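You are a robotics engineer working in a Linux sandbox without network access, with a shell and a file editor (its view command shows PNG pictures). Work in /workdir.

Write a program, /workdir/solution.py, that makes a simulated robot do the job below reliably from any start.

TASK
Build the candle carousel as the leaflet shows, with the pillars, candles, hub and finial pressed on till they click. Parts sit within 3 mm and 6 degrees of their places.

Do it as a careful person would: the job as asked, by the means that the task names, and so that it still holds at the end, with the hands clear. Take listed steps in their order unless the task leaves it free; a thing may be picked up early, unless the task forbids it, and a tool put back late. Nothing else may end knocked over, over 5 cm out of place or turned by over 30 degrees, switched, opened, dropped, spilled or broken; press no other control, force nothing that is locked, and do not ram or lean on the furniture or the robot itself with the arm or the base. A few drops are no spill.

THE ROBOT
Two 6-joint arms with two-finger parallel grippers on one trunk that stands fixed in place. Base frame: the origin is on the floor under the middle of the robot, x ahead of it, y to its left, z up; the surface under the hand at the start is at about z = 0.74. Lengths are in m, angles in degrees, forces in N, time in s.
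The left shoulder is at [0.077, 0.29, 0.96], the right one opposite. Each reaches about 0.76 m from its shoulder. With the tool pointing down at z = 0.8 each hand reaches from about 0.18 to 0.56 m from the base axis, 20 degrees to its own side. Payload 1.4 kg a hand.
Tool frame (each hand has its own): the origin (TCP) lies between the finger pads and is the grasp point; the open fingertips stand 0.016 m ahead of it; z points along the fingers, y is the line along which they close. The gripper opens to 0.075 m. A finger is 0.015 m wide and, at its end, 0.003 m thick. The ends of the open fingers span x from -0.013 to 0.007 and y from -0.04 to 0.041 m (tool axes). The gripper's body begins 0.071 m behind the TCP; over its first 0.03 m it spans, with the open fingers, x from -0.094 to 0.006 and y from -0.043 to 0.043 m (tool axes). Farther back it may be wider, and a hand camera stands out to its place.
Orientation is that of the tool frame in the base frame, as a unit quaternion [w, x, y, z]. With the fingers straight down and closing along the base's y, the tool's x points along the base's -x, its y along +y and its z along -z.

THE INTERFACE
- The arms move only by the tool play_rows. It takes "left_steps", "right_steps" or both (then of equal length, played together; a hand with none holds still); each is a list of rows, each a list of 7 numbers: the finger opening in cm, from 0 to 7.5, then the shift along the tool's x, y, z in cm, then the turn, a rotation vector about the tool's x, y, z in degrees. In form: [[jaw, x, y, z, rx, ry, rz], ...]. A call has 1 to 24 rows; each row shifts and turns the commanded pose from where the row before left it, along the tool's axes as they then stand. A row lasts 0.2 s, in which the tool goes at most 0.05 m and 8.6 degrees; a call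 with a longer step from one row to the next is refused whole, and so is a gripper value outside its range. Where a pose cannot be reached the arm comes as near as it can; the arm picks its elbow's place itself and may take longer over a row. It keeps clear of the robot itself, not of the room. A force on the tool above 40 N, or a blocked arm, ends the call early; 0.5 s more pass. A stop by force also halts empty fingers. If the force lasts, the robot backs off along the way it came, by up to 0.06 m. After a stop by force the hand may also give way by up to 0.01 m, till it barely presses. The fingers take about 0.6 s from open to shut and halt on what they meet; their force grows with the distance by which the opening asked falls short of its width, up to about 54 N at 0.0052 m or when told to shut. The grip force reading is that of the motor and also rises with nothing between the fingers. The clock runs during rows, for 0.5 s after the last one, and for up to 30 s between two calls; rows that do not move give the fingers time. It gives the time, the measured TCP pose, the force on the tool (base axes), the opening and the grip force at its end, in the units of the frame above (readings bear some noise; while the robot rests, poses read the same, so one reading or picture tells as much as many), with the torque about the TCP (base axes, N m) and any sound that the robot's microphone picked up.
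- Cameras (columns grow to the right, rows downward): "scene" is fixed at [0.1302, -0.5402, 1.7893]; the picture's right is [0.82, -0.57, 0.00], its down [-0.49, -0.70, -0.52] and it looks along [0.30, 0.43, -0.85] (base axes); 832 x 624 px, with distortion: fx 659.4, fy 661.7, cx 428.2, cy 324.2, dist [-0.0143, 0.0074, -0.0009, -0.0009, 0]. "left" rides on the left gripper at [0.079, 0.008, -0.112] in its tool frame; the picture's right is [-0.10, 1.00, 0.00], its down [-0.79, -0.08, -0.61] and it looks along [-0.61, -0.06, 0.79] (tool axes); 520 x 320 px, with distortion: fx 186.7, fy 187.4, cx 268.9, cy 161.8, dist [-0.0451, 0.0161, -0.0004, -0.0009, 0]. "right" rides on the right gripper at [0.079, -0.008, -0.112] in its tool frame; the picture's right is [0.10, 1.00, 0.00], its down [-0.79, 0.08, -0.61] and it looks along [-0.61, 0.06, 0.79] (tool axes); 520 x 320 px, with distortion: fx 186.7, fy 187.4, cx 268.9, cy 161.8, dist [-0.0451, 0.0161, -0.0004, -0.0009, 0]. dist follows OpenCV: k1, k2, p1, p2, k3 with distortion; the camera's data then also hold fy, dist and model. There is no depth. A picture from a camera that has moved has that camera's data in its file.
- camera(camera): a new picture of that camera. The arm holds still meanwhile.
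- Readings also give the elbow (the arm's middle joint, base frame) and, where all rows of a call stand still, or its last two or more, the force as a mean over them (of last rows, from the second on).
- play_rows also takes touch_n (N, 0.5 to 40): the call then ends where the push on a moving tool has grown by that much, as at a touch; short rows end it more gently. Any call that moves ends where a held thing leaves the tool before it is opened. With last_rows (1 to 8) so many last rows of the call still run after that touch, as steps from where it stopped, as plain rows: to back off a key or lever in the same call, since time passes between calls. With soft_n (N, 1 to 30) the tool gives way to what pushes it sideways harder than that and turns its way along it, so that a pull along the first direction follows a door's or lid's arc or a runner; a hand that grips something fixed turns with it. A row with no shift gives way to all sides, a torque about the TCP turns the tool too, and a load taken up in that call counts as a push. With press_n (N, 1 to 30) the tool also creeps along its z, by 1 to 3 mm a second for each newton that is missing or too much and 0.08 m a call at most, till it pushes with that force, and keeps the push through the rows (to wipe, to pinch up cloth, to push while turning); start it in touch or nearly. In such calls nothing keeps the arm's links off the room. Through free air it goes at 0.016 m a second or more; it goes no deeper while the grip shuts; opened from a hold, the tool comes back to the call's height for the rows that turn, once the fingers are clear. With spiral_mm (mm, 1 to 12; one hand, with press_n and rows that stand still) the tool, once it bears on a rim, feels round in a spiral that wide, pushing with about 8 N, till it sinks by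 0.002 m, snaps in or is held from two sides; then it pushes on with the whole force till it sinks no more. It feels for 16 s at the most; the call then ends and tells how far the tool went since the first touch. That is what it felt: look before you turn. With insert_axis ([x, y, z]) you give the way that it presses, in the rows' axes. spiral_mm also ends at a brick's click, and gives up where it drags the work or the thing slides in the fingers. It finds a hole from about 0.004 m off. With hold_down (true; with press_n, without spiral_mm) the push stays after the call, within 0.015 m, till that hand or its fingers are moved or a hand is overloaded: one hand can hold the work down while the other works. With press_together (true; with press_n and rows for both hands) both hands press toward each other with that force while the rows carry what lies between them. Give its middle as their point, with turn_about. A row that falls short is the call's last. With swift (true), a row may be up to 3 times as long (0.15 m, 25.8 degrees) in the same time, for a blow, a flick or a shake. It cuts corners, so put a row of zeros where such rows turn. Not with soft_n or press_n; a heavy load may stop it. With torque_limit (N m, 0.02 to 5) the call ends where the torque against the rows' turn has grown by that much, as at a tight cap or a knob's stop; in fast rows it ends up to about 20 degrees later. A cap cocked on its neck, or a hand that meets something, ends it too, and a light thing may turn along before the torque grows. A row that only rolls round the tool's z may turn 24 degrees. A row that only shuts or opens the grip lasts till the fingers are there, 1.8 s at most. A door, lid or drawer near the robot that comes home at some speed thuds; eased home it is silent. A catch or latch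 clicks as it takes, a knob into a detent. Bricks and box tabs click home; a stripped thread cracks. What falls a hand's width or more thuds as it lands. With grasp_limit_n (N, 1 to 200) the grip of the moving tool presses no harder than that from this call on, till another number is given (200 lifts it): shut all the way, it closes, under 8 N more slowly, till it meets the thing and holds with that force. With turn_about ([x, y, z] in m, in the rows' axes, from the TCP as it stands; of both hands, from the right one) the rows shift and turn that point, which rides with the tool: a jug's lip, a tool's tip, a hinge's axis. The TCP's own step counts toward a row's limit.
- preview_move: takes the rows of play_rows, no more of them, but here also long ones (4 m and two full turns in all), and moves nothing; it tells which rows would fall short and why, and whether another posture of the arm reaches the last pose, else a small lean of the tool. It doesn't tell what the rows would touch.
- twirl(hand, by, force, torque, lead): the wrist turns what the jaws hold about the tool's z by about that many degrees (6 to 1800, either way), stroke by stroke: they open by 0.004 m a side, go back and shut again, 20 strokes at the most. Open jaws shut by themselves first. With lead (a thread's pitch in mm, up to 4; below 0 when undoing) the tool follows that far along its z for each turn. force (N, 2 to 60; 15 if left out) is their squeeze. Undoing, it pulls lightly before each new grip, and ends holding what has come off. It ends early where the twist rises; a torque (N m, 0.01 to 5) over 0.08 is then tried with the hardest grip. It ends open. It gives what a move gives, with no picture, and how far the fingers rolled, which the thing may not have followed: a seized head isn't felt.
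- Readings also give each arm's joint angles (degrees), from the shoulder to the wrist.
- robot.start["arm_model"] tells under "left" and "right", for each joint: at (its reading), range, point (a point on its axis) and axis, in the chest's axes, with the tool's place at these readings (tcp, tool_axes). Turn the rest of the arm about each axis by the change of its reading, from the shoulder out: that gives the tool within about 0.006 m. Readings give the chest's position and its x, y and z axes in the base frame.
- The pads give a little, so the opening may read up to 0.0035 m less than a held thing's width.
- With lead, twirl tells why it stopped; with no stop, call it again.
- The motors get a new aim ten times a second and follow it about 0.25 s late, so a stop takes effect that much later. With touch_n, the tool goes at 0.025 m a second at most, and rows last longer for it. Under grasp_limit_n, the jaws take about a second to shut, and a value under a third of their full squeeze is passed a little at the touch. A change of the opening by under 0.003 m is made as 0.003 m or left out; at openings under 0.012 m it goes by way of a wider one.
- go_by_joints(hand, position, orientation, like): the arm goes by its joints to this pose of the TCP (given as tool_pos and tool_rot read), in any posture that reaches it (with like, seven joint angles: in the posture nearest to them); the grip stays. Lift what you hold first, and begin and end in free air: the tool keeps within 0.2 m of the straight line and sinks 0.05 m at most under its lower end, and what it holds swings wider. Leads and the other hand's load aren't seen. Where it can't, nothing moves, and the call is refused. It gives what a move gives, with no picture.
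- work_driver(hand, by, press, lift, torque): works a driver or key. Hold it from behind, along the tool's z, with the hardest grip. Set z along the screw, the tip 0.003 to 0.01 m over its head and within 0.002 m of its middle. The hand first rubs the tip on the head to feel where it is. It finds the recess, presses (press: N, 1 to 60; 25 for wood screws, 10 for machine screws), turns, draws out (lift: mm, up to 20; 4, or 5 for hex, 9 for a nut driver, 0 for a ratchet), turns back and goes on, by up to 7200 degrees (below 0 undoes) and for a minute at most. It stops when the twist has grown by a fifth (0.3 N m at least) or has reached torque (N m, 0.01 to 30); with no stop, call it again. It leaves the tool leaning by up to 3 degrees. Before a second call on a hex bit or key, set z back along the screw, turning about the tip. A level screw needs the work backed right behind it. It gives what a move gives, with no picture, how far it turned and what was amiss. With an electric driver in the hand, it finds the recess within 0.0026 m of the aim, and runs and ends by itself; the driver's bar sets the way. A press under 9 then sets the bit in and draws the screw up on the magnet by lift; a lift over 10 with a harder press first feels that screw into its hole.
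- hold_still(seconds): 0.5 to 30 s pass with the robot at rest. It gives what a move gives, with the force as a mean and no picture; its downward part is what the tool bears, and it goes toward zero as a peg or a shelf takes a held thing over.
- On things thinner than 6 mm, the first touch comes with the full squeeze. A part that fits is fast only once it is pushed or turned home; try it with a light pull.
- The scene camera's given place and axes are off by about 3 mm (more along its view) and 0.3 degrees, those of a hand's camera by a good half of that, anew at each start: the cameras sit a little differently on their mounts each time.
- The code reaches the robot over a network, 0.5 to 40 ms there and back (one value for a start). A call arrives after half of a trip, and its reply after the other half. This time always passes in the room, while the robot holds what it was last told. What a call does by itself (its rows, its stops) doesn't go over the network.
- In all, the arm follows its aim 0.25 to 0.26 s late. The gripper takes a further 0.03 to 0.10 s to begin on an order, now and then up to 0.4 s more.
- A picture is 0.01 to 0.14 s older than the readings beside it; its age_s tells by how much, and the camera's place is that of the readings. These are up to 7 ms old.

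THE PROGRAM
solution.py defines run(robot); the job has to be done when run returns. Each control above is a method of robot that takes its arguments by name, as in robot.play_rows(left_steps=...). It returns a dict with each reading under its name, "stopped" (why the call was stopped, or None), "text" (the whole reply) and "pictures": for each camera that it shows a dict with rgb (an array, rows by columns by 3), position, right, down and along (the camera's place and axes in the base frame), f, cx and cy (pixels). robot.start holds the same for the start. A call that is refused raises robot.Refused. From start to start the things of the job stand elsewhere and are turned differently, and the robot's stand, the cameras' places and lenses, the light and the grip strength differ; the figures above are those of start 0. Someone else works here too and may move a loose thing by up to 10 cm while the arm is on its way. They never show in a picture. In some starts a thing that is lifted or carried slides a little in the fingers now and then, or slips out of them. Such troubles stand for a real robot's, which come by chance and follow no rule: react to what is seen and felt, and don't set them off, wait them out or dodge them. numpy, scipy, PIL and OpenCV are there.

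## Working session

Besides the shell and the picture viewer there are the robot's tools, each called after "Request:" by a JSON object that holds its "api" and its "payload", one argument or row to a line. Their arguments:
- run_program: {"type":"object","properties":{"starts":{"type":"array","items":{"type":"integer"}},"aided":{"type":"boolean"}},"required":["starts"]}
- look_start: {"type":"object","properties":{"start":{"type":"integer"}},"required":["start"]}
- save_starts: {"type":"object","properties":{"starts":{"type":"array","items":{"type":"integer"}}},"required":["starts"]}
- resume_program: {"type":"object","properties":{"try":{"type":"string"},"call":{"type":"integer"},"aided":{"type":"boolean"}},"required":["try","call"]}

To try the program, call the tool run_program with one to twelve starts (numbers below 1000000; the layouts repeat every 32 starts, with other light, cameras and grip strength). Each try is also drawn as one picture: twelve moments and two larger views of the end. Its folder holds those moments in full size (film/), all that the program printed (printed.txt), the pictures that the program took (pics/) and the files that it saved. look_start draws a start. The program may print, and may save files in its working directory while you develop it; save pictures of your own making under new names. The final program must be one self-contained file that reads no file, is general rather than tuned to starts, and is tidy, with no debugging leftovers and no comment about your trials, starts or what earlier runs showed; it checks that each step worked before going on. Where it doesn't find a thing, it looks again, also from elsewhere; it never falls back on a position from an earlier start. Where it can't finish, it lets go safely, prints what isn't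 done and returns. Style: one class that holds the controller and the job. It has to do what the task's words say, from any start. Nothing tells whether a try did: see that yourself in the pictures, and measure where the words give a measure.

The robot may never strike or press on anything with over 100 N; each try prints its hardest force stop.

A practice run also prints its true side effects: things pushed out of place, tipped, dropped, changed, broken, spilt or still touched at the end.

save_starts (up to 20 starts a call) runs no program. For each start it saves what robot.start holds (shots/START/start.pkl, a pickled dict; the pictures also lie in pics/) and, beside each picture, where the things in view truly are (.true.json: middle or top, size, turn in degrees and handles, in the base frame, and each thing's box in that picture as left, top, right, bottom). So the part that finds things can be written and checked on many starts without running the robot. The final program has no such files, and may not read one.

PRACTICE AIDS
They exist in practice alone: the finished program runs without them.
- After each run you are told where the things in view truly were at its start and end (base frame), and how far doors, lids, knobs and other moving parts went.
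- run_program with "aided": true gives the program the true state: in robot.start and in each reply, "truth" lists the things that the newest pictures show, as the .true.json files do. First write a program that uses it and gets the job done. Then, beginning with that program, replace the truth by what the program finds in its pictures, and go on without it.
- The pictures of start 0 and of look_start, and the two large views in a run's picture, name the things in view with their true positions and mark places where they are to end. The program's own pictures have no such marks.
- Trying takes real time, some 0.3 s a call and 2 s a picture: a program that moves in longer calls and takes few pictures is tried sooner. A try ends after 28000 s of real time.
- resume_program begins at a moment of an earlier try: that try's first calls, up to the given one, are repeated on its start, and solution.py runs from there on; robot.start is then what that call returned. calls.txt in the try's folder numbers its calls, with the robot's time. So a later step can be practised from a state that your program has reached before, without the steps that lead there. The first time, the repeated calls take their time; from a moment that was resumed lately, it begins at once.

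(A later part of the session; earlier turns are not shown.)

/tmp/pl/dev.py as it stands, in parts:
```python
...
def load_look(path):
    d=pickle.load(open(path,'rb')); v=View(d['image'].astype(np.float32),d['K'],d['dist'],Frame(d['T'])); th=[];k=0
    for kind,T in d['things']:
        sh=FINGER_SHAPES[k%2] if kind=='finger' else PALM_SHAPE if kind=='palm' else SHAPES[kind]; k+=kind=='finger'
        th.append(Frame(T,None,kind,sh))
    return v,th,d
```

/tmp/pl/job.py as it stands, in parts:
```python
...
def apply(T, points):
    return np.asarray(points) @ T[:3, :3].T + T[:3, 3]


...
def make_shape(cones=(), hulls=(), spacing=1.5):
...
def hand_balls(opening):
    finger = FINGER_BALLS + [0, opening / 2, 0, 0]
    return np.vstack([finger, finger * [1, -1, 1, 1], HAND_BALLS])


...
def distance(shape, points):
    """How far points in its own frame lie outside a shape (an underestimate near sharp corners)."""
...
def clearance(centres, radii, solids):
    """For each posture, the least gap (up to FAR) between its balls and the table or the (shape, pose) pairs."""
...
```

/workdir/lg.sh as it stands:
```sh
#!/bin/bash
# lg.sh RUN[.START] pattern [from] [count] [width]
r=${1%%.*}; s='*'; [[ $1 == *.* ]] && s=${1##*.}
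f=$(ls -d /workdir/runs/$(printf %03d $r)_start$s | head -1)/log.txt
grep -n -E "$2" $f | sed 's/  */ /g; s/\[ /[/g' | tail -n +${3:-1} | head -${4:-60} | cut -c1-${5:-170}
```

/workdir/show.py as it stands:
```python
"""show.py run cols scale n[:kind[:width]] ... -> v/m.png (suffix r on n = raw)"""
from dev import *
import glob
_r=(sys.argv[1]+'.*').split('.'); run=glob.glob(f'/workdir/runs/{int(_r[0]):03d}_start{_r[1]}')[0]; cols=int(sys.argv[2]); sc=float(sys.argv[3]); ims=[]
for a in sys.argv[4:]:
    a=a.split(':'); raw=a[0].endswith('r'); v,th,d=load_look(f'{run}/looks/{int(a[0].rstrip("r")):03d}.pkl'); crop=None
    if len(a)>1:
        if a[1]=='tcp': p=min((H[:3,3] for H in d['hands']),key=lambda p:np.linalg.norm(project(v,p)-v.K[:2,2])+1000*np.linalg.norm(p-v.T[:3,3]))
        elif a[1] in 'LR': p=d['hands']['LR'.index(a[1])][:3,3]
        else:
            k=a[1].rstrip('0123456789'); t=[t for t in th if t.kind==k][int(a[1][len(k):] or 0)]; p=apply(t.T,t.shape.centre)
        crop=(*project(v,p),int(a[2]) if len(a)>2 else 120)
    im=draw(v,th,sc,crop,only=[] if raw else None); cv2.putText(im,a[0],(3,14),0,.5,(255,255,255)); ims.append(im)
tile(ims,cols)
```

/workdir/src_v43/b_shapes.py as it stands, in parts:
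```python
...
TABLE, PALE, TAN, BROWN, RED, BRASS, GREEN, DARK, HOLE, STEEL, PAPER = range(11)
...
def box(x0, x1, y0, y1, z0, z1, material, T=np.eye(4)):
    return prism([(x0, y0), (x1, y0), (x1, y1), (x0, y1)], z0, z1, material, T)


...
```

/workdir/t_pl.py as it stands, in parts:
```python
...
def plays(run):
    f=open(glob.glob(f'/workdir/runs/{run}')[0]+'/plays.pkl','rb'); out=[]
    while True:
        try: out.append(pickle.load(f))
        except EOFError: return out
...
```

View /workdir/v/m.png

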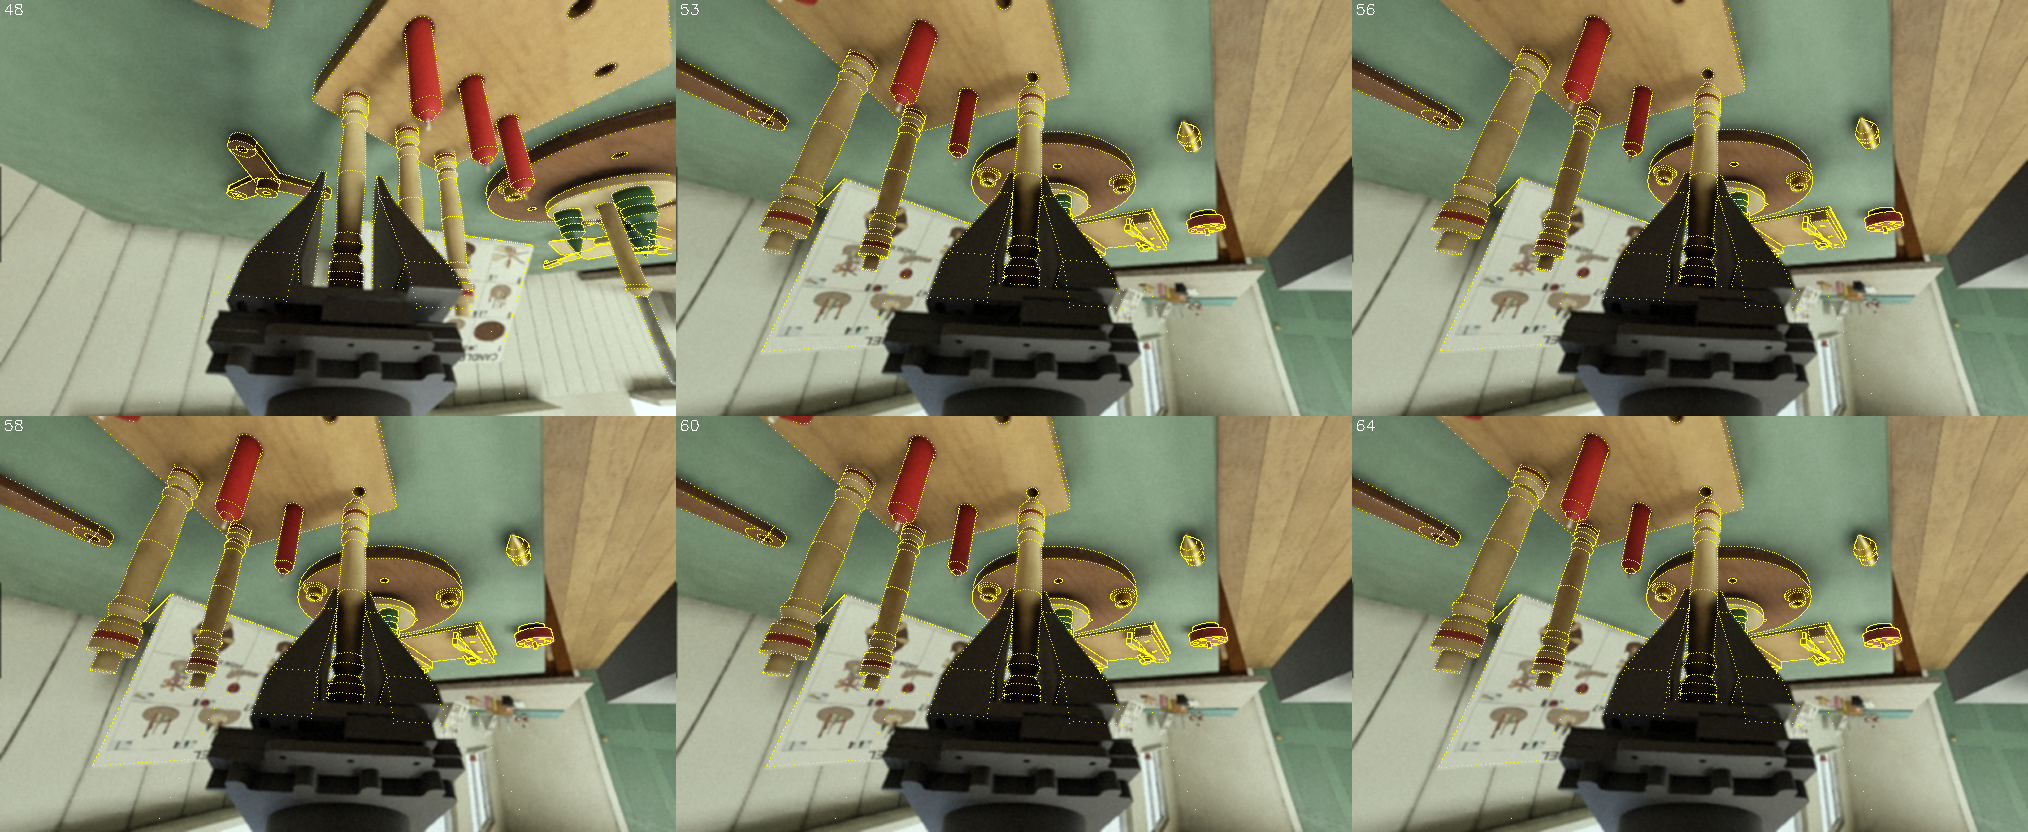

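```bash
cd /workdir; awk '/MOVE tree/{c++} c>=2' runs/043_start12/log.txt | grep -v "DOUBT" | head -64 | sed 's/  */ /g' | cut -c1-330
```

```text
[128] MOVE tree right cost 0.9 from [ 541.4 -134.7 739. ] to turntable [512. 12.3 769.5] grip [ 0. 0. 24.] [ 0.6 0. -0.8] 
[135] LOOK 28 right moved [-0.5 1.2 0.5 0.1 0. 0.3] 1.62s pill 0.45/33
[135] confirm tree 0.81/89 True [ 0. -0.1 -0. ] [0. 0. 0.]
[138] LOOK 29 right moved [-0.2 -0.1 -0.1 -0. -0.1 0.1] 1.54s 
[138] near 0.80/108
[142] shut 24.4 24.0 [-0.8 0. -1.3]
[143] LOOK 30 right moved [ 0.2 -1.1 -0.5 -0.1 0.2 -0.1] 1.09s tree 0.65/84
[143] load 0.65/84
[149] LOOK 31 right moved [ 0.6 -1.1 0.9 0.4 -0.1 -0.2] 0.90s vane 0.51/29 tree 0.44/85
[149] load 0.44/85
[149] SLID? 37 0.53/38 0.66/35
[149] LOOK 32 scene moved [-0.1 0.1 -0.1 -0. -0. -0. ] 2.33s bloc 0.07/60 tree 0.01/47 pill 0.00/50 pill 0.43/25
[152] LOOK 33 right moved [ 0.1 0. 0.8 0.2 -0.1 -0. ] 1.28s turn 0.50/226 tree 0.49/80
[152] load 0.49/80
[152] SLID? 39 0.59/38 0.59/37
[160] down 9 -5.3,-0.2,1.0/0.0 -2.9,1.3,0.7/0.0 -1.9,1.1,0.4/0.6 -0.7,1.4,0.2/1.2 0.5,1.4,-0.4/1.7 1.5,1.3,-0.3/2.3 2.2,2.0,-0.8/2.9
[165] LOOK 34 scene moved [ 0.1 -0. -0. 0. 0. -0. ] 2.26s tree 0.04/40 pill 0.00/52 pill 0.26/36 tree 0.01/47
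[165] GONE? tree 0.04/40 -0.31 [474.9 57.7 770.2]
[165] SIGHT tree 0.87 new [471.9 45.5 778. ] False 
[165] LOOK 35 scene moved [ 0.1 0. 0. -0. 0. -0. ] 2.88s pill 0.00/51 pill 0.22/44 tree 0.01/47
[165] LOOK 36 right moved [-0.1 -0.2 -0.4 -0. 0.1 0. ] 1.95s vane 0.48/33 vane 0.47/17 tree 0.59/69 tree 0.30/63
[165] load 0.59/69
[185] down 23 -0.0,-0.7,0.7/0.0 0.5,-0.6,-0.0/0.0 0.6,-0.6,0.3/0.0 0.8,-0.5,0.0/0.6 1.0,-0.9,-0.4/1.3 0.2,0.6,-0.3/1.9 1.9,-1.1,-0.1/2.6 0.6,0.3,-0.3/3.2
[190] LOOK 37 right moved [-1.6 0.4 -0.3 0. -0.1 -0.2] 1.51s vane 0.37/18 vane 0.48/25 tree 0.71/65 tree 0.06/62
[190] load 0.71/65
[207] down 23 1.9,1.1,3.1/0.0 1.5,-0.3,0.3/0.0 1.3,0.2,0.0/0.0 1.6,0.2,0.4/0.7 1.6,0.0,-0.1/1.3 0.9,0.7,-0.6/2.0 1.3,-0.1,-0.4/2.6 1.0,1.2,-0.2/3.3
[212] LOOK 38 right moved [-0.1 -0.4 0.3 0. -0. -0.2] 1.48s base 0.09/369 turn 0.51/164 vane 0.21/18 vane 0.55/31 tree 0.71/65 tree 0.07/67
[212] load 0.71/65
[230] down 26 1.0,-0.2,2.5/0.0 1.1,-0.1,2.4/0.0 1.1,-0.3,2.3/0.7 1.3,-0.4,2.0/1.3 1.3,-0.2,1.8/2.0 1.3,-0.3,1.7/2.6 1.3,-0.4,1.3/3.3
[235] LOOK 39 right moved [-0.1 -0.2 -0.2 0.1 -0.1 -0.1] 0.99s base 0.04/347 turn 0.16/169 tree 0.64/73 tree 0.07/67
[235] load 0.64/73
[252] down 23 0.7,1.4,3.4/0.0 0.6,1.3,3.0/0.0 0.7,1.3,3.0/0.0 0.9,1.2,2.9/0.0 1.1,1.3,2.6/0.0 1.5,1.4,2.4/0.0 2.0,1.2,2.8/0.6 1.7,1.1,2.3/0.6 1.7,0.9,1.7/1.3 1.9,0.9,1.7/1.3 2.1,0.8,1.5/1.9 1.8,0.6,1.1/2.6 2.0,0.3,0.9/3.2
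[254] LOOK 40 right moved [-0.3 0. 0.3 0.1 0.1 -0.1] 1.47s base 0.03/331 turn 0.14/184 tree 0.54/77 tree 0.06/72
[254] load 0.54/77
[268] down 19 0.5,-0.5,3.3/0.0 0.5,-0.2,3.1/0.0 0.0,0.7,2.9/0.0 0.4,0.2,2.7/0.0 0.6,0.4,2.8/0.0 0.8,0.8,2.4/0.0 1.2,0.3,2.4/0.6 1.5,0.4,2.6/1.3 1.6,0.5,2.3/1.3 2.1,0.4,2.2/1.9 2.2,0.1,1.7/2.5 2.5,0.1,1.8/3.2
[272] LOOK 41 scene moved [ 0.1 0. 0. -0. 0. -0. ] 1.71s base 0.15/311 turn 0.27/128 bloc 0.54/48 pill 0.02/52 pill 0.48/24 tree 0.02/41 tree 0.02/47
[272] SIGHT base 0.83 was 0.15 [528. 34.8 740. ] False [16.1 -9.3 -0.8]
[272] SIGHT tree 0.89 was 0.02 [494. 26.1 778.2] False [ 20.6 -19. 2.8]
[272] LOOK 42 scene moved [ 0.1 -0. 0. 0. 0. 0. ] 3.49s turn 0.44/127 bloc 0.53/49 pill 0.02/52 pill 0.44/26 tree 0.01/47
[272] LOOK 43 right moved [ 0.8 -0.2 -0.9 0.1 0.1 -0. ] 1.23s turn 0.18/179 tree 0.54/82
[272] load 0.54/82
[272] TROUBLE the place for the tree has moved

[272] CHECKPOINT c245 call 245 real 318 robot 155
[272] STEP tree
[278] LOOK 44 right moved [-0.2 0.3 -0.5 -0. 0.1 0.1] 1.55s turn 0.20/247 tree 0.56/78
[278] load 0.56/78
[283] LOOK 45 right moved [-0.7 1.5 0.1 -0.1 0.1 0.1] 1.77s tray 0.51/34 turn 0.23/98 tree 0.50/86
[283] load 0.50/86
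[283] LOOK 46 scene moved [ 0.1 0. -0. -0. 0. -0. ] 2.67s turn 0.39/168 cand 0.41/18
[283] SIGHT tree 0.98 was 0.56 [493. 25.8 777.8] False [-2.8 0.3 7.3]
[286] LOOK 47 right moved [-0.1 0.2 -0. -0.1 0.1 -0. ] 1.40s turn 0.15/78 tree 0.48/86 tree 0.29/31
[286] load 0.48/86
[286] SLID? 42 0.54/39 0.67/35
[294] down 10 -0.2,-0.9,3.1/0.0 0.7,-0.7,1.5/0.0 0.9,-0.0,-0.4/0.0 0.4,1.1,-1.0/0.0 0.5,0.8,-1.1/0.0 -0.5,0.3,-3.8/1.7 0.0,-0.1,-6.3/0.8
[294] home [ 0. -0.1 2.3] [-0.3 0.1 0.2] soft 1.9
[296] push 1 [ 0.1 0.7 -1.4] 0
[298] LOOK 48 right moved [-0.4 -0.1 -0.4 -0. 0.1 0.1] 2.47s turn 0.23/56 hub 0.55/33
[298] RELEASED tree 0.85/78 [-0. 0. 0.7] tilt 0.1
[298] LOOK 49 scene moved [ 0.1 0. 0. -0. 0. -0. ] 2.55s turn 0.45/169 cand 0.52/18 tree 0.51/36
[298] SIGHT candle 0.79 was 0.52 [ 354. -284.4 766.3] False [ 10.8 -26.9 20.1]
[298] SIGHT tree 0.74 was 0.51 [ 289.1 -151.6 758.7] False [-0.4 1.3 7.7]
[298] MOVE tree left cost 0.7 from [493.4 25.5 776.8] to turntable [495.4 34.6 771.9] grip [ 0. 0. 24.] [ 0.8 0. -0.6] 
[312] LOOK 50 left moved [ 1.8 -1.9 -1.2 -0. -0. -0.3] 1.79s turn 0.17/179 tree 0.22/77
```

```bash
cd /workdir; python3 show.py 43.12 3 3.2 31:tcp:200 33:tcp:200 36:tcp:200 37:tcp:200 38:tcp:200 34:turntable:200; cat t_pl.py; python3 t_pl.py runs/043_start12 150 190
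```

```text
from dev import *
import glob
def plays(run):
    f=open(glob.glob(f'/workdir/runs/{run}')[0]+'/plays.pkl','rb'); out=[]
    while True:
        try: out.append(pickle.load(f))
        except EOFError: return out
if __name__=='__main__':
    P=plays(sys.argv[1]); a,b=float(sys.argv[2]),float(sys.argv[3])
    for n,foot,cmd,anc,T,F,M,t,o in P:
        if a<=t<=b:
            class A: name=n
            A.foot=foot
            q,sl=joints_for(A,anc)
            print(n[0],'%.1f'%t,T[:3,3]/MM,'lag',mm(gap(anc,cmd)),'F',np.array(F),'q',(q/DEG).round(0),'%.0f'%(sl/DEG),o)Traceback (most recent call last):
  File "/workdir/t_pl.py", line 9, in <module>
    P=plays(sys.argv[1]); a,b=float(sys.argv[2]),float(sys.argv[3])
  File "/workdir/t_pl.py", line 4, in plays
    f=open(glob.glob(f'/workdir/runs/{run}')[0]+'/plays.pkl','rb'); out=[]
           ~~~~~~~~~~~~~~~~~~~~~~~~~~~~~~~~~^^^
IndexError: list index out of range
```

View /workdir/v/m.png

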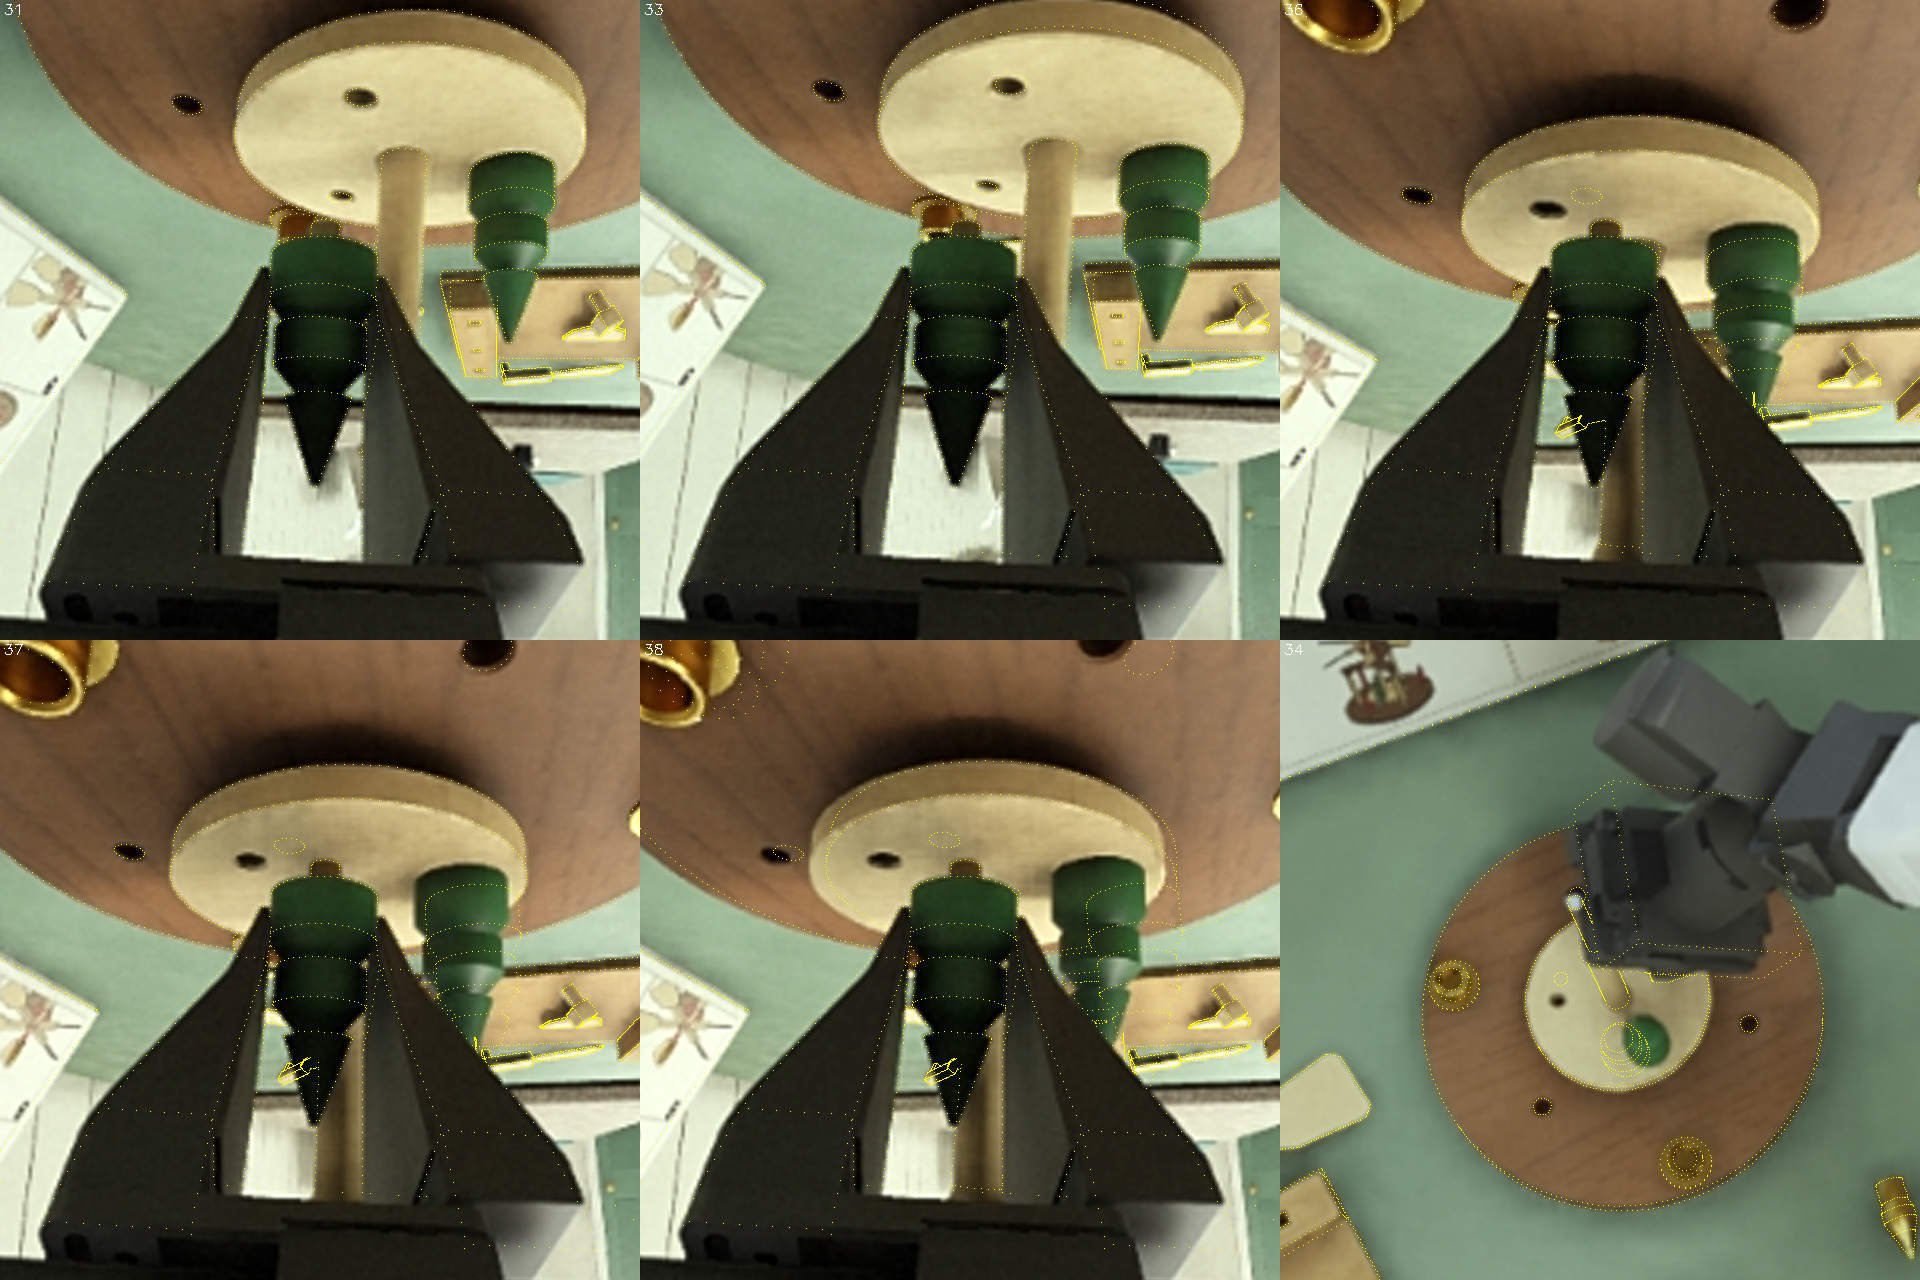

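```bash
cd /workdir; python3 t_pl.py 043_start12 143 190 | sed 's/  */ /g' | cut -c1-150; python3 show.py 43.12 2 5 32:R:200 34:R:200
```

```text
r 143.4 [ 533.7 -133.6 798.4] lag [ 1.1 0.3 7.3 0.3 -0.6 0. ] F [-2.3 -1.1 -1.5] q [ 23. 43. 93. 14. 113. 34.] 34 False
r 148.7 [515.5 7.1 840.2] lag [ -6. 0.7 -10.2 -1. 1.1 -0.1] F [ 1.9 -0.2 1.6] q [ 28. 48. 73. 29. 64. -32.] 24 False
r 152.1 [519.6 10.5 839.6] lag [ -9.4 -2.5 -21.6 -2.3 2.2 -0.2] F [-6.2 -5.3 5.8] q [ 28. 49. 72. 29. 63. -32.] 23 False
r 154.1 [494.8 4.7 813.1] lag [-0.6 -1.8 3.5 -0.5 -0.6 -0.4] F [ 7.4 4. -1.5] q [ 29. 49. 77. 28. 64. -32.] 26 False
r 155.5 [505.5 7.7 805.7] lag [ 0. -2.4 -15.1 -0.8 0.1 -0.3] F [-7.5 -5.7 7.1] q [ 29. 51. 75. 27. 64. -32.] 24 False
r 156.4 [507.9 8.8 805.3] lag [ 0.2 -3.4 -23. -1.4 0.1 -0.5] F [-2.3 -2.6 6.9] q [ 29. 52. 74. 27. 64. -32.] 24 False
r 157.1 [508.7 8.6 805. ] lag [ -1.8 -5.4 -26.4 -2. 0.9 -0.6] F [-4.6 -3.9 7.7] q [ 29. 52. 74. 27. 64. -32.] 24 False
r 157.9 [509.9 8.8 804.8] lag [ -4.5 -7.6 -29.7 -2.7 1.4 -0.7] F [ 0.4 -1.3 7.4] q [ 29. 52. 74. 27. 63. -32.] 24 False
r 158.6 [511.1 8.7 804.2] lag [ -7.8 -9.4 -32.6 -3.3 2.1 -0.8] F [-2.8 -2.3 11. ] q [ 29. 52. 74. 26. 63. -33.] 24 False
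r 159.3 [512. 8.7 804.2] lag [-10.9 -11.2 -36.3 -3.7 2.9 -0.9] F [-3. -3.1 9.5] q [ 29. 52. 74. 26. 63. -33.] 24 False
r 160.1 [512.7 9.3 803.7] lag [-14.2 -13.8 -38.9 -4.3 3.5 -1.1] F [-4.6 -3.9 9.8] q [ 28. 52. 73. 26. 63. -33.] 24 False
r 161.6 [505.7 7.4 812.1] lag [ 7.6 2.8 12.2 0.4 -2.1 -0.6] F [-3.1 -2.5 -3. ] q [ 29. 52. 71. 32. 64. -33.] 23 False
r 162.3 [506. 7.1 812.1] lag [10.1 5.1 17.1 1.4 -2.9 -0.4] F [-3.9 -2.6 -0.5] q [ 29. 52. 71. 32. 64. -32.] 22 False
r 163.0 [507.4 8.2 815.3] lag [13.7 8.1 23. 2.5 -3.9 -0.2] F [-3.9 -3.2 -1.8] q [ 29. 52. 70. 32. 64. -33.] 22 False
r 164.6 [507.2 8.5 814.4] lag [ 3.7 -0.3 3.1 0.3 -0.9 -0.6] F [-0.3 -0.8 2.2] q [ 29. 52. 71. 32. 65. -33.] 22 False
r 169.9 [511.4 9.7 815.7] lag [ 8.8 -0.9 -1.6 -0.2 -1.3 -1.2] F [-6.9 -4.1 1.6] q [ 29. 54. 65. 37. 63. -33.] 20 False
r 170.6 [511.9 9.6 815.7] lag [ 9.7 -1.8 -1.4 -0.3 -1.4 -1.3] F [-6.7 -3.2 2. ] q [ 29. 55. 65. 37. 63. -33.] 20 False
r 171.4 [512.8 9.4 815.2] lag [ 9.8 -2.3 -2.5 -0.5 -1.4 -1.5] F [-15.3 -7.5 2.6] q [ 28. 55. 65. 37. 63. -33.] 19 False
r 172.2 [513.7 9.3 815.7] lag [ 9.3 -2.9 -5.3 -0.6 -1.3 -1.7] F [ 0.8 -0.3 3.1] q [ 28. 55. 64. 37. 62. -34.] 19 False
r 172.9 [514.3 8.9 815. ] lag [ 8.5 -3.2 -5.7 -0.8 -1.3 -1.6] F [-4.9 -2.6 3.9] q [ 28. 55. 64. 37. 62. -34.] 19 False
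r 173.7 [514.8 9.7 814.7] lag [ 7.4 -4.5 -5.9 -1. -1.2 -1.7] F [-3.2 -2.4 3.2] q [ 28. 55. 64. 36. 62. -34.] 19 False
r 174.4 [514.9 9.6 813.7] lag [ 6.1 -5.4 -6.3 -1.4 -1. -1.8] F [-3. -2.4 4.1] q [ 28. 55. 65. 35. 62. -34.] 20 False
r 175.1 [514.2 9.1 812.6] lag [ 5.6 -6.1 -6. -1.5 -0.9 -1.8] F [-2.4 -2.6 4.4] q [ 28. 55. 66. 35. 62. -34.] 20 False
r 175.8 [513. 7.8 812.1] lag [ 6.1 -5.5 -5.4 -1.5 -0.9 -1.7] F [-1.1 -2.8 4. ] q [ 28. 54. 67. 34. 62. -34.] 21 False
r 176.6 [513.1 8.1 811.6] lag [ 6.1 -5.7 -7.6 -1.5 -0.9 -1.8] F [-2.2 -2.4 4.2] q [ 28. 54. 67. 34. 62. -34.] 21 False
r 177.3 [513.8 8.4 811.1] lag [ 5.5 -6.2 -9.1 -1.7 -0.7 -1.8] F [-2.7 -2.2 5.3] q [ 28. 54. 67. 34. 62. -34.] 21 False
r 178.1 [514.2 8.7 810.9] lag [ 4.6 -6.8 -10.4 -1.9 -0.6 -1.8] F [-2.5 -2. 5.6] q [ 28. 54. 67. 34. 62. -34.] 21 False
r 178.8 [514.7 8.6 810.3] lag [ 3.2 -7.4 -11.2 -2.3 -0.2 -2. ] F [-1.3 -1.3 4.3] q [ 28. 54. 68. 33. 61. -34.] 21 False
r 179.5 [514.4 8.9 809. ] lag [ 2.2 -8.5 -11.5 -2.3 0. -2. ] F [-0.2 -2.2 4.4] q [ 28. 54. 69. 32. 61. -34.] 21 False
r 180.2 [512.8 6.9 805.2] lag [ 2.7 -7.4 -9. -2.1 -0.1 -1.8] F [-0.3 -0.5 4.1] q [ 28. 54. 70. 31. 62. -34.] 22 False
r 181.0 [513.3 7. 804.5] lag [ 2.2 -7.5 -13.2 -2.2 -0.1 -1.6] F [-5.3 -4. 5.4] q [ 28. 54. 70. 31. 62. -34.] 22 False
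r 181.7 [513.4 7.1 804.8] lag [ 2.1 -7.6 -14.2 -2.1 -0. -1.6] F [-2.6 -1.8 5. ] q [ 28. 54. 70. 31. 62. -34.] 22 False
r 182.4 [513.6 7.1 804.5] lag [ -0.4 -9.4 -17.2 -2.8 0.6 -1.7] F [-0.9 -1.6 6.2] q [ 28. 54. 70. 31. 62. -34.] 22 False
r 183.2 [513.8 6.8 804.1] lag [ -2.8 -10.9 -20.7 -3.1 1.1 -1.7] F [-5.3 -3.4 7.1] q [ 28. 54. 70. 31. 62. -34.] 22 False
r 183.9 [512.9 8.3 804.2] lag [ -4.3 -14. -24.8 -3.7 1.8 -1.9] F [-6.5 -3.9 8.4] q [ 28. 54. 70. 31. 62. -34.] 22 False
r 184.6 [514.6 6.5 804.5] lag [ -8.3 -14.3 -28.5 -4.2 2.3 -1.8] F [ 1.2 -0.4 7.5] q [ 28. 54. 69. 31. 62. -34.] 22 False
r 185.3 [513.4 8. 804.2] lag [-10.1 -17.2 -31.5 -4.6 2.8 -1.9] F [-1.1 -1.4 8.7] q [ 28. 54. 69. 31. 62. -34.] 22 False
r 186.7 [507.4 6.2 807.7] lag [ 7.6 4.2 16.7 0.5 -2.1 -0.5] F [-3.2 -2.7 -1.6] q [ 28. 54. 69. 34. 63. -32.] 21 False
r 187.4 [506.6 5.7 809.9] lag [11. 6.7 19.1 1.4 -3.2 -0.3] F [ 2.9 0.6 -2.2] q [ 29. 54. 68. 35. 64. -32.] 21 False
r 188.1 [508. 6.5 814.1] lag [14.3 9.9 23.9 2.7 -4. -0.1] F [ 0.3 -1. -2.2] q [ 29. 53. 68. 35. 64. -32.] 21 False
r 189.5 [508.5 6.6 812.5] lag [ 4.3 2. 5.1 0.1 -0.9 -0.4] F [3.3 0.9 0.7] q [ 29. 53. 68. 34. 64. -32.] 21 False
```

View /workdir/v/m.png

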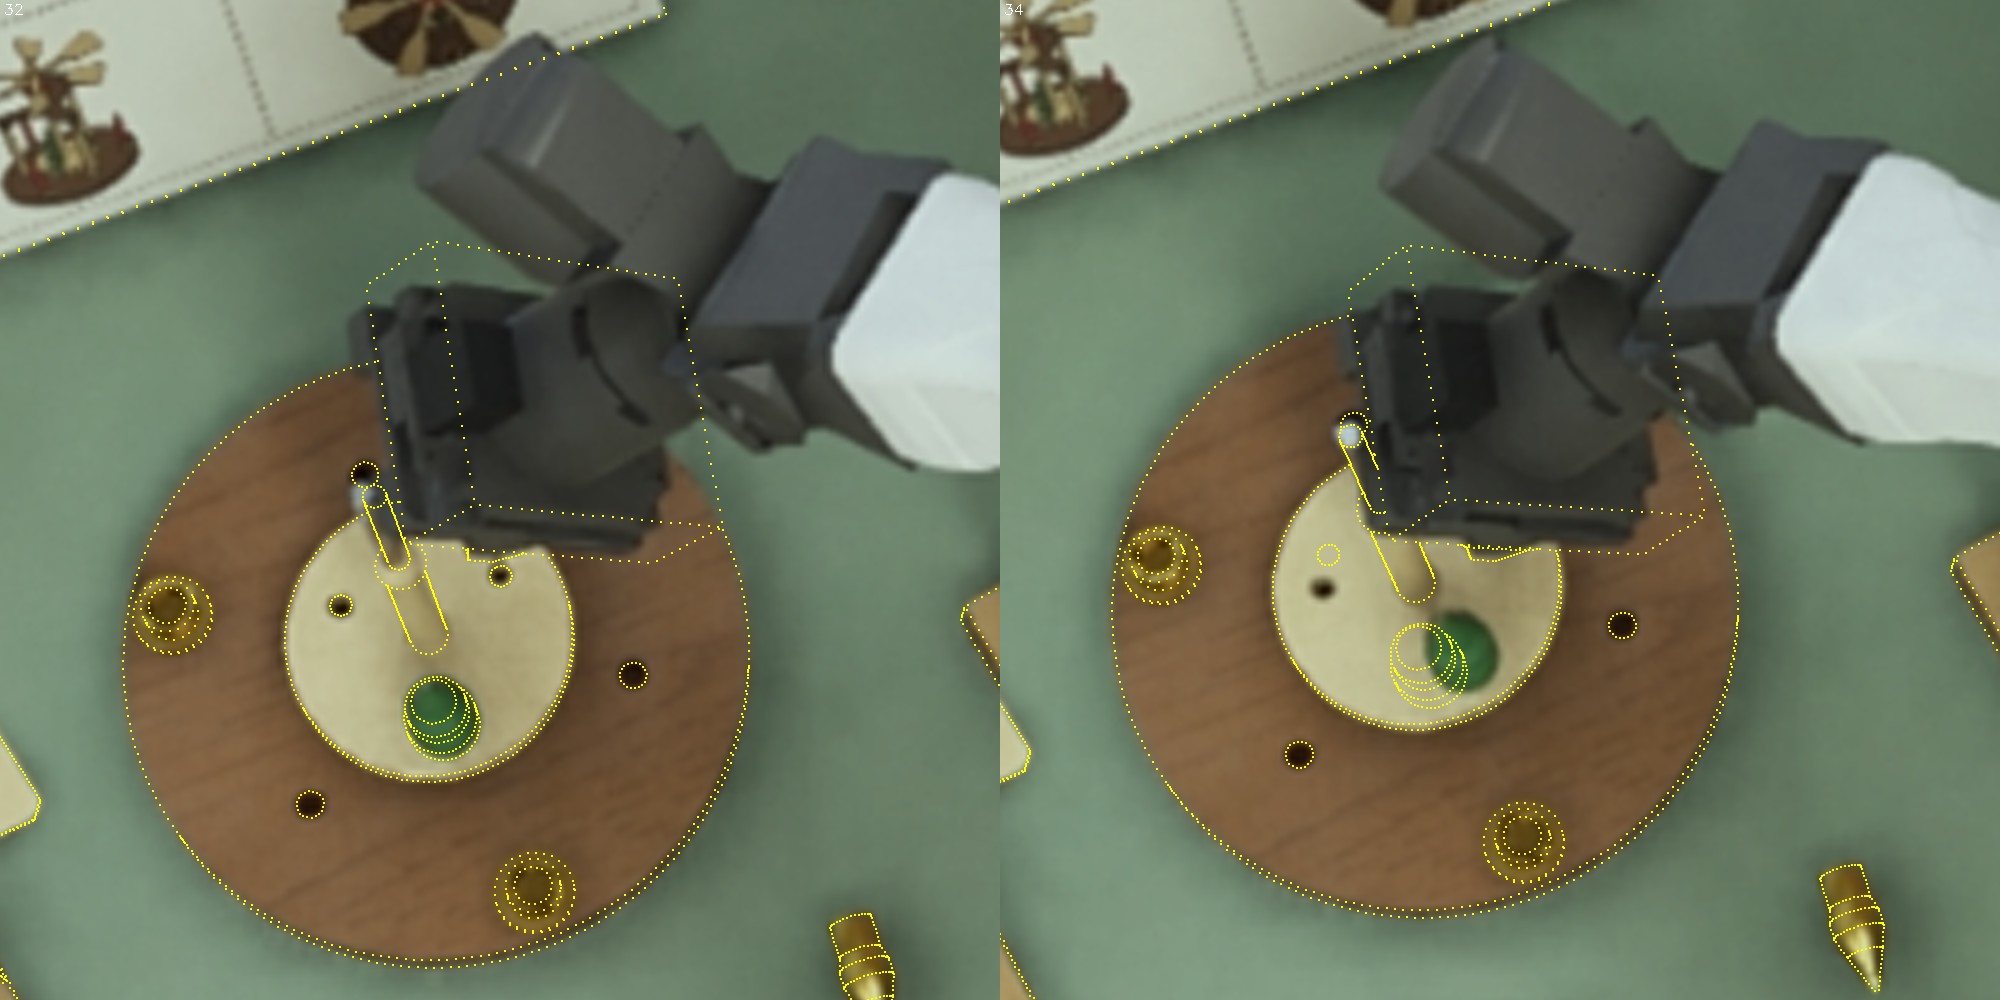

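```bash
cd /workdir; grep -n "turntable" -A4 src/b2_parts.py | head -12; cat > t_rod.py <<'EOF'
"""t_rod.py RUNDIR look t0 t1: rod in tool frame"""
from t_pl import *
run=sys.argv[1]; v,th,d=load_look(f'/workdir/runs/{run}/looks/{int(sys.argv[2]):03d}.pkl'); tt=[t for t in th if t.kind=='turntable'][0]
box_=make_shape([], [box(-94, 6, -43, 43, -100, -71, DARK)], 4)
for n,foot,cmd,anc,T,F,M,t,o in plays(run):
    if float(sys.argv[3])<=t<=float(sys.argv[4]):
        zs=np.arange(60,198,1.); P=apply(inv(T)@tt.T,np.outer(zs*MM,Z)); r=np.where(zs<140,8,3.7)*MM
        db=distance(box_,P)-r; k=db.argmin()
        df=np.min([distance(sh,P-sg*.012*Y) for sh,sg in zip(FINGER_SHAPES,(1,-1))],0)-r; j=df.argmin()
        hb=hand_balls(.024); c=clearance(apply(T,hb[:,:3])[None],hb[:,3],[(tt.shape,tt.T)])
        print('%.1f z %.1f lagz %.1f'%(t,T[2,3]/MM,gap(anc,cmd)[2]/MM),'box %.1f at'%(db[k]/MM),zs[k],P[k]/MM,'finger %.1f'%(df[j]/MM),zs[j],P[j]/MM,'balls %.1f'%(c[0]/MM))
EOF
python3 t_rod.py 043_start12 33 148 157; python3 t_rod.py 043_start12 36 169 181; for s in 9 15 16; do ./lg.sh 43.$s 'down (2[0-9]|1[89])' 1 2 60; done
```

```text
18:    turntable = lathe([(0, 3.5, STEEL), (23.8, 3.5), (23.8, 52.1), (32.5, 52.1), (32.5, 6.9), (118.5, 6.9), (122.4, 8.6),
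19-                       (128.6, 3.7, STEEL), (197, 3.7)], PALE)
20-    for pillar, cup, tree in zip(PILLAR_SPOTS, CUP_SPOTS, TREE_SPOTS):
21-        base += round_hole(15.7, 4.9, pillar) + round_hole(29.5, 6.7, cup)
22-        base += lathe([(15.7, 14.4), (18.4, 14.4), (18.4, 9.7), (29.5, 9.7)], BRASS, cup)
--
24:        turntable += round_hole(32.5, 3.9, tree)
25-    rails = [box(x - 14, x + 14, -105.5, 105.5, 6, 24.3, TAN) for x in (-75, 75)]
26-    blade = prism(BLADE + [(x, -y) for x, y in BLADE[::-1]], -0.8, 0.8, PALE, pose((0, 0, 5.5), rot(X * 30 * DEG)))
27-    return {
28-        "base": make_shape(base, spacing=3),
--
148.7 z 840.2 lagz -10.2 box 13.3 at 197.0 [-94.4  21.8 -54. ] finger 8.3 197.0 [-94.4  21.8 -54. ] balls 8.6
152.1 z 839.6 lagz -21.6 box 11.9 at 197.0 [-92.6  24.2 -55.4] finger 6.0 197.0 [-92.6  24.2 -55.4] balls 5.9
154.1 z 813.1 lagz 3.5 box 7.5 at 180.0 [-105.2    6.7  -60. ] finger 9.8 188.0 [-110.2    6.9  -66.2] balls 9.5
155.5 z 805.7 lagz -15.1 box 3.7 at 174.0 [-101.4   14.7  -64.1] finger 5.8 172.0 [-100.1   14.7  -62.5] balls 7.1
156.4 z 805.3 lagz -23.0 box 3.2 at 174.0 [-100.9   16.8  -64.4] finger 5.3 171.0 [-98.9  16.7 -62.1] balls 6.7
169.9 z 815.7 lagz -1.6 box 0.6 at 184.0 [-98.3  19.6 -66.9] finger 2.8 175.0 [-92.7  19.2 -59.9] balls 2.2
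170.6 z 815.7 lagz -1.4 box 0.6 at 184.0 [-98.3  20.1 -66.8] finger 2.9 175.0 [-92.7  19.8 -59.7] balls 2.0
171.4 z 815.2 lagz -2.5 box 1.1 at 184.0 [-98.8  21.1 -66.9] finger 3.1 175.0 [-93.1  20.7 -59.9] balls 1.9
172.2 z 815.7 lagz -5.3 box 1.0 at 184.0 [-98.5  21.9 -66.3] finger 3.2 176.0 [-93.5  21.5 -60.1] balls 1.7
172.9 z 815.0 lagz -5.7 box 1.5 at 184.0 [-99.2  22.6 -66.4] finger 3.5 176.0 [-94.1  22.3 -60.2] balls 1.8
173.7 z 814.7 lagz -5.9 box 1.2 at 184.0 [-98.9  22.6 -66.8] finger 3.2 175.0 [-93.2  22.3 -59.8] balls 1.4
174.4 z 813.7 lagz -6.3 box 1.8 at 183.0 [-99.5  22.6 -65.9] finger 3.8 176.0 [-95.   22.3 -60.6] balls 2.4
175.1 z 812.6 lagz -6.0 box 2.5 at 181.0 [-99.6  21.9 -64.8] finger 4.5 176.0 [-96.4  21.7 -61. ] balls 3.4
175.8 z 812.1 lagz -5.4 box 3.5 at 181.0 [-101.2   21.3  -64.2] finger 5.6 179.0 [-100.    21.3  -62.7] balls 5.1
176.6 z 811.6 lagz -7.6 box 3.2 at 180.0 [-100.6   21.2  -64.1] finger 5.3 178.0 [-99.4  21.1 -62.5] balls 4.8
177.3 z 811.1 lagz -9.1 box 3.1 at 180.0 [-100.8   21.6  -64.3] finger 5.3 177.0 [-98.8  21.5 -62. ] balls 4.7
178.1 z 810.9 lagz -10.4 box 3.2 at 180.0 [-100.9   21.8  -64.3] finger 5.4 177.0 [-99.   21.7 -62. ] balls 4.7
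178.8 z 810.3 lagz -11.2 box 4.0 at 179.0 [-101.1   21.7  -63.3] finger 6.0 178.0 [-100.4   21.7  -62.5] balls 5.5
179.5 z 809.0 lagz -11.5 box 3.8 at 178.0 [-101.4   20.9  -63.5] finger 6.0 177.0 [-100.7   20.9  -62.7] balls 5.8
180.2 z 805.2 lagz -9.0 box 4.9 at 174.0 [-102.6   20.4  -62.5] finger 7.3 176.0 [-103.9   20.4  -64. ] balls 7.6
181.0 z 804.5 lagz -13.2 box 5.0 at 173.0 [-102.2   20.9  -62.3] finger 7.2 175.0 [-103.5   21.   -63.8] balls 7.2
89:[96] down 19 -0.3,-0.6,2.1/0.0 -0.1,-1.1,-0.8/0.0 0.2,-0.
165:[200] down 26 1.2,0.6,3.2/0.0 1.0,0.4,1.0/0.0 1.3,0.5,0.
172:[224] down 20 1.5,-1.8,2.6/0.0 2.1,-1.3,2.3/0.0 0.9,-1.8
213:[310] down 19 -1.1,0.0,0.8/0.0 -0.3,-0.3,-0.2/0.0 0.0,-0
216:[332] down 25 -0.5,-0.1,0.9/0.0 -0.4,-0.2,-0.4/0.0 -0.6,
```

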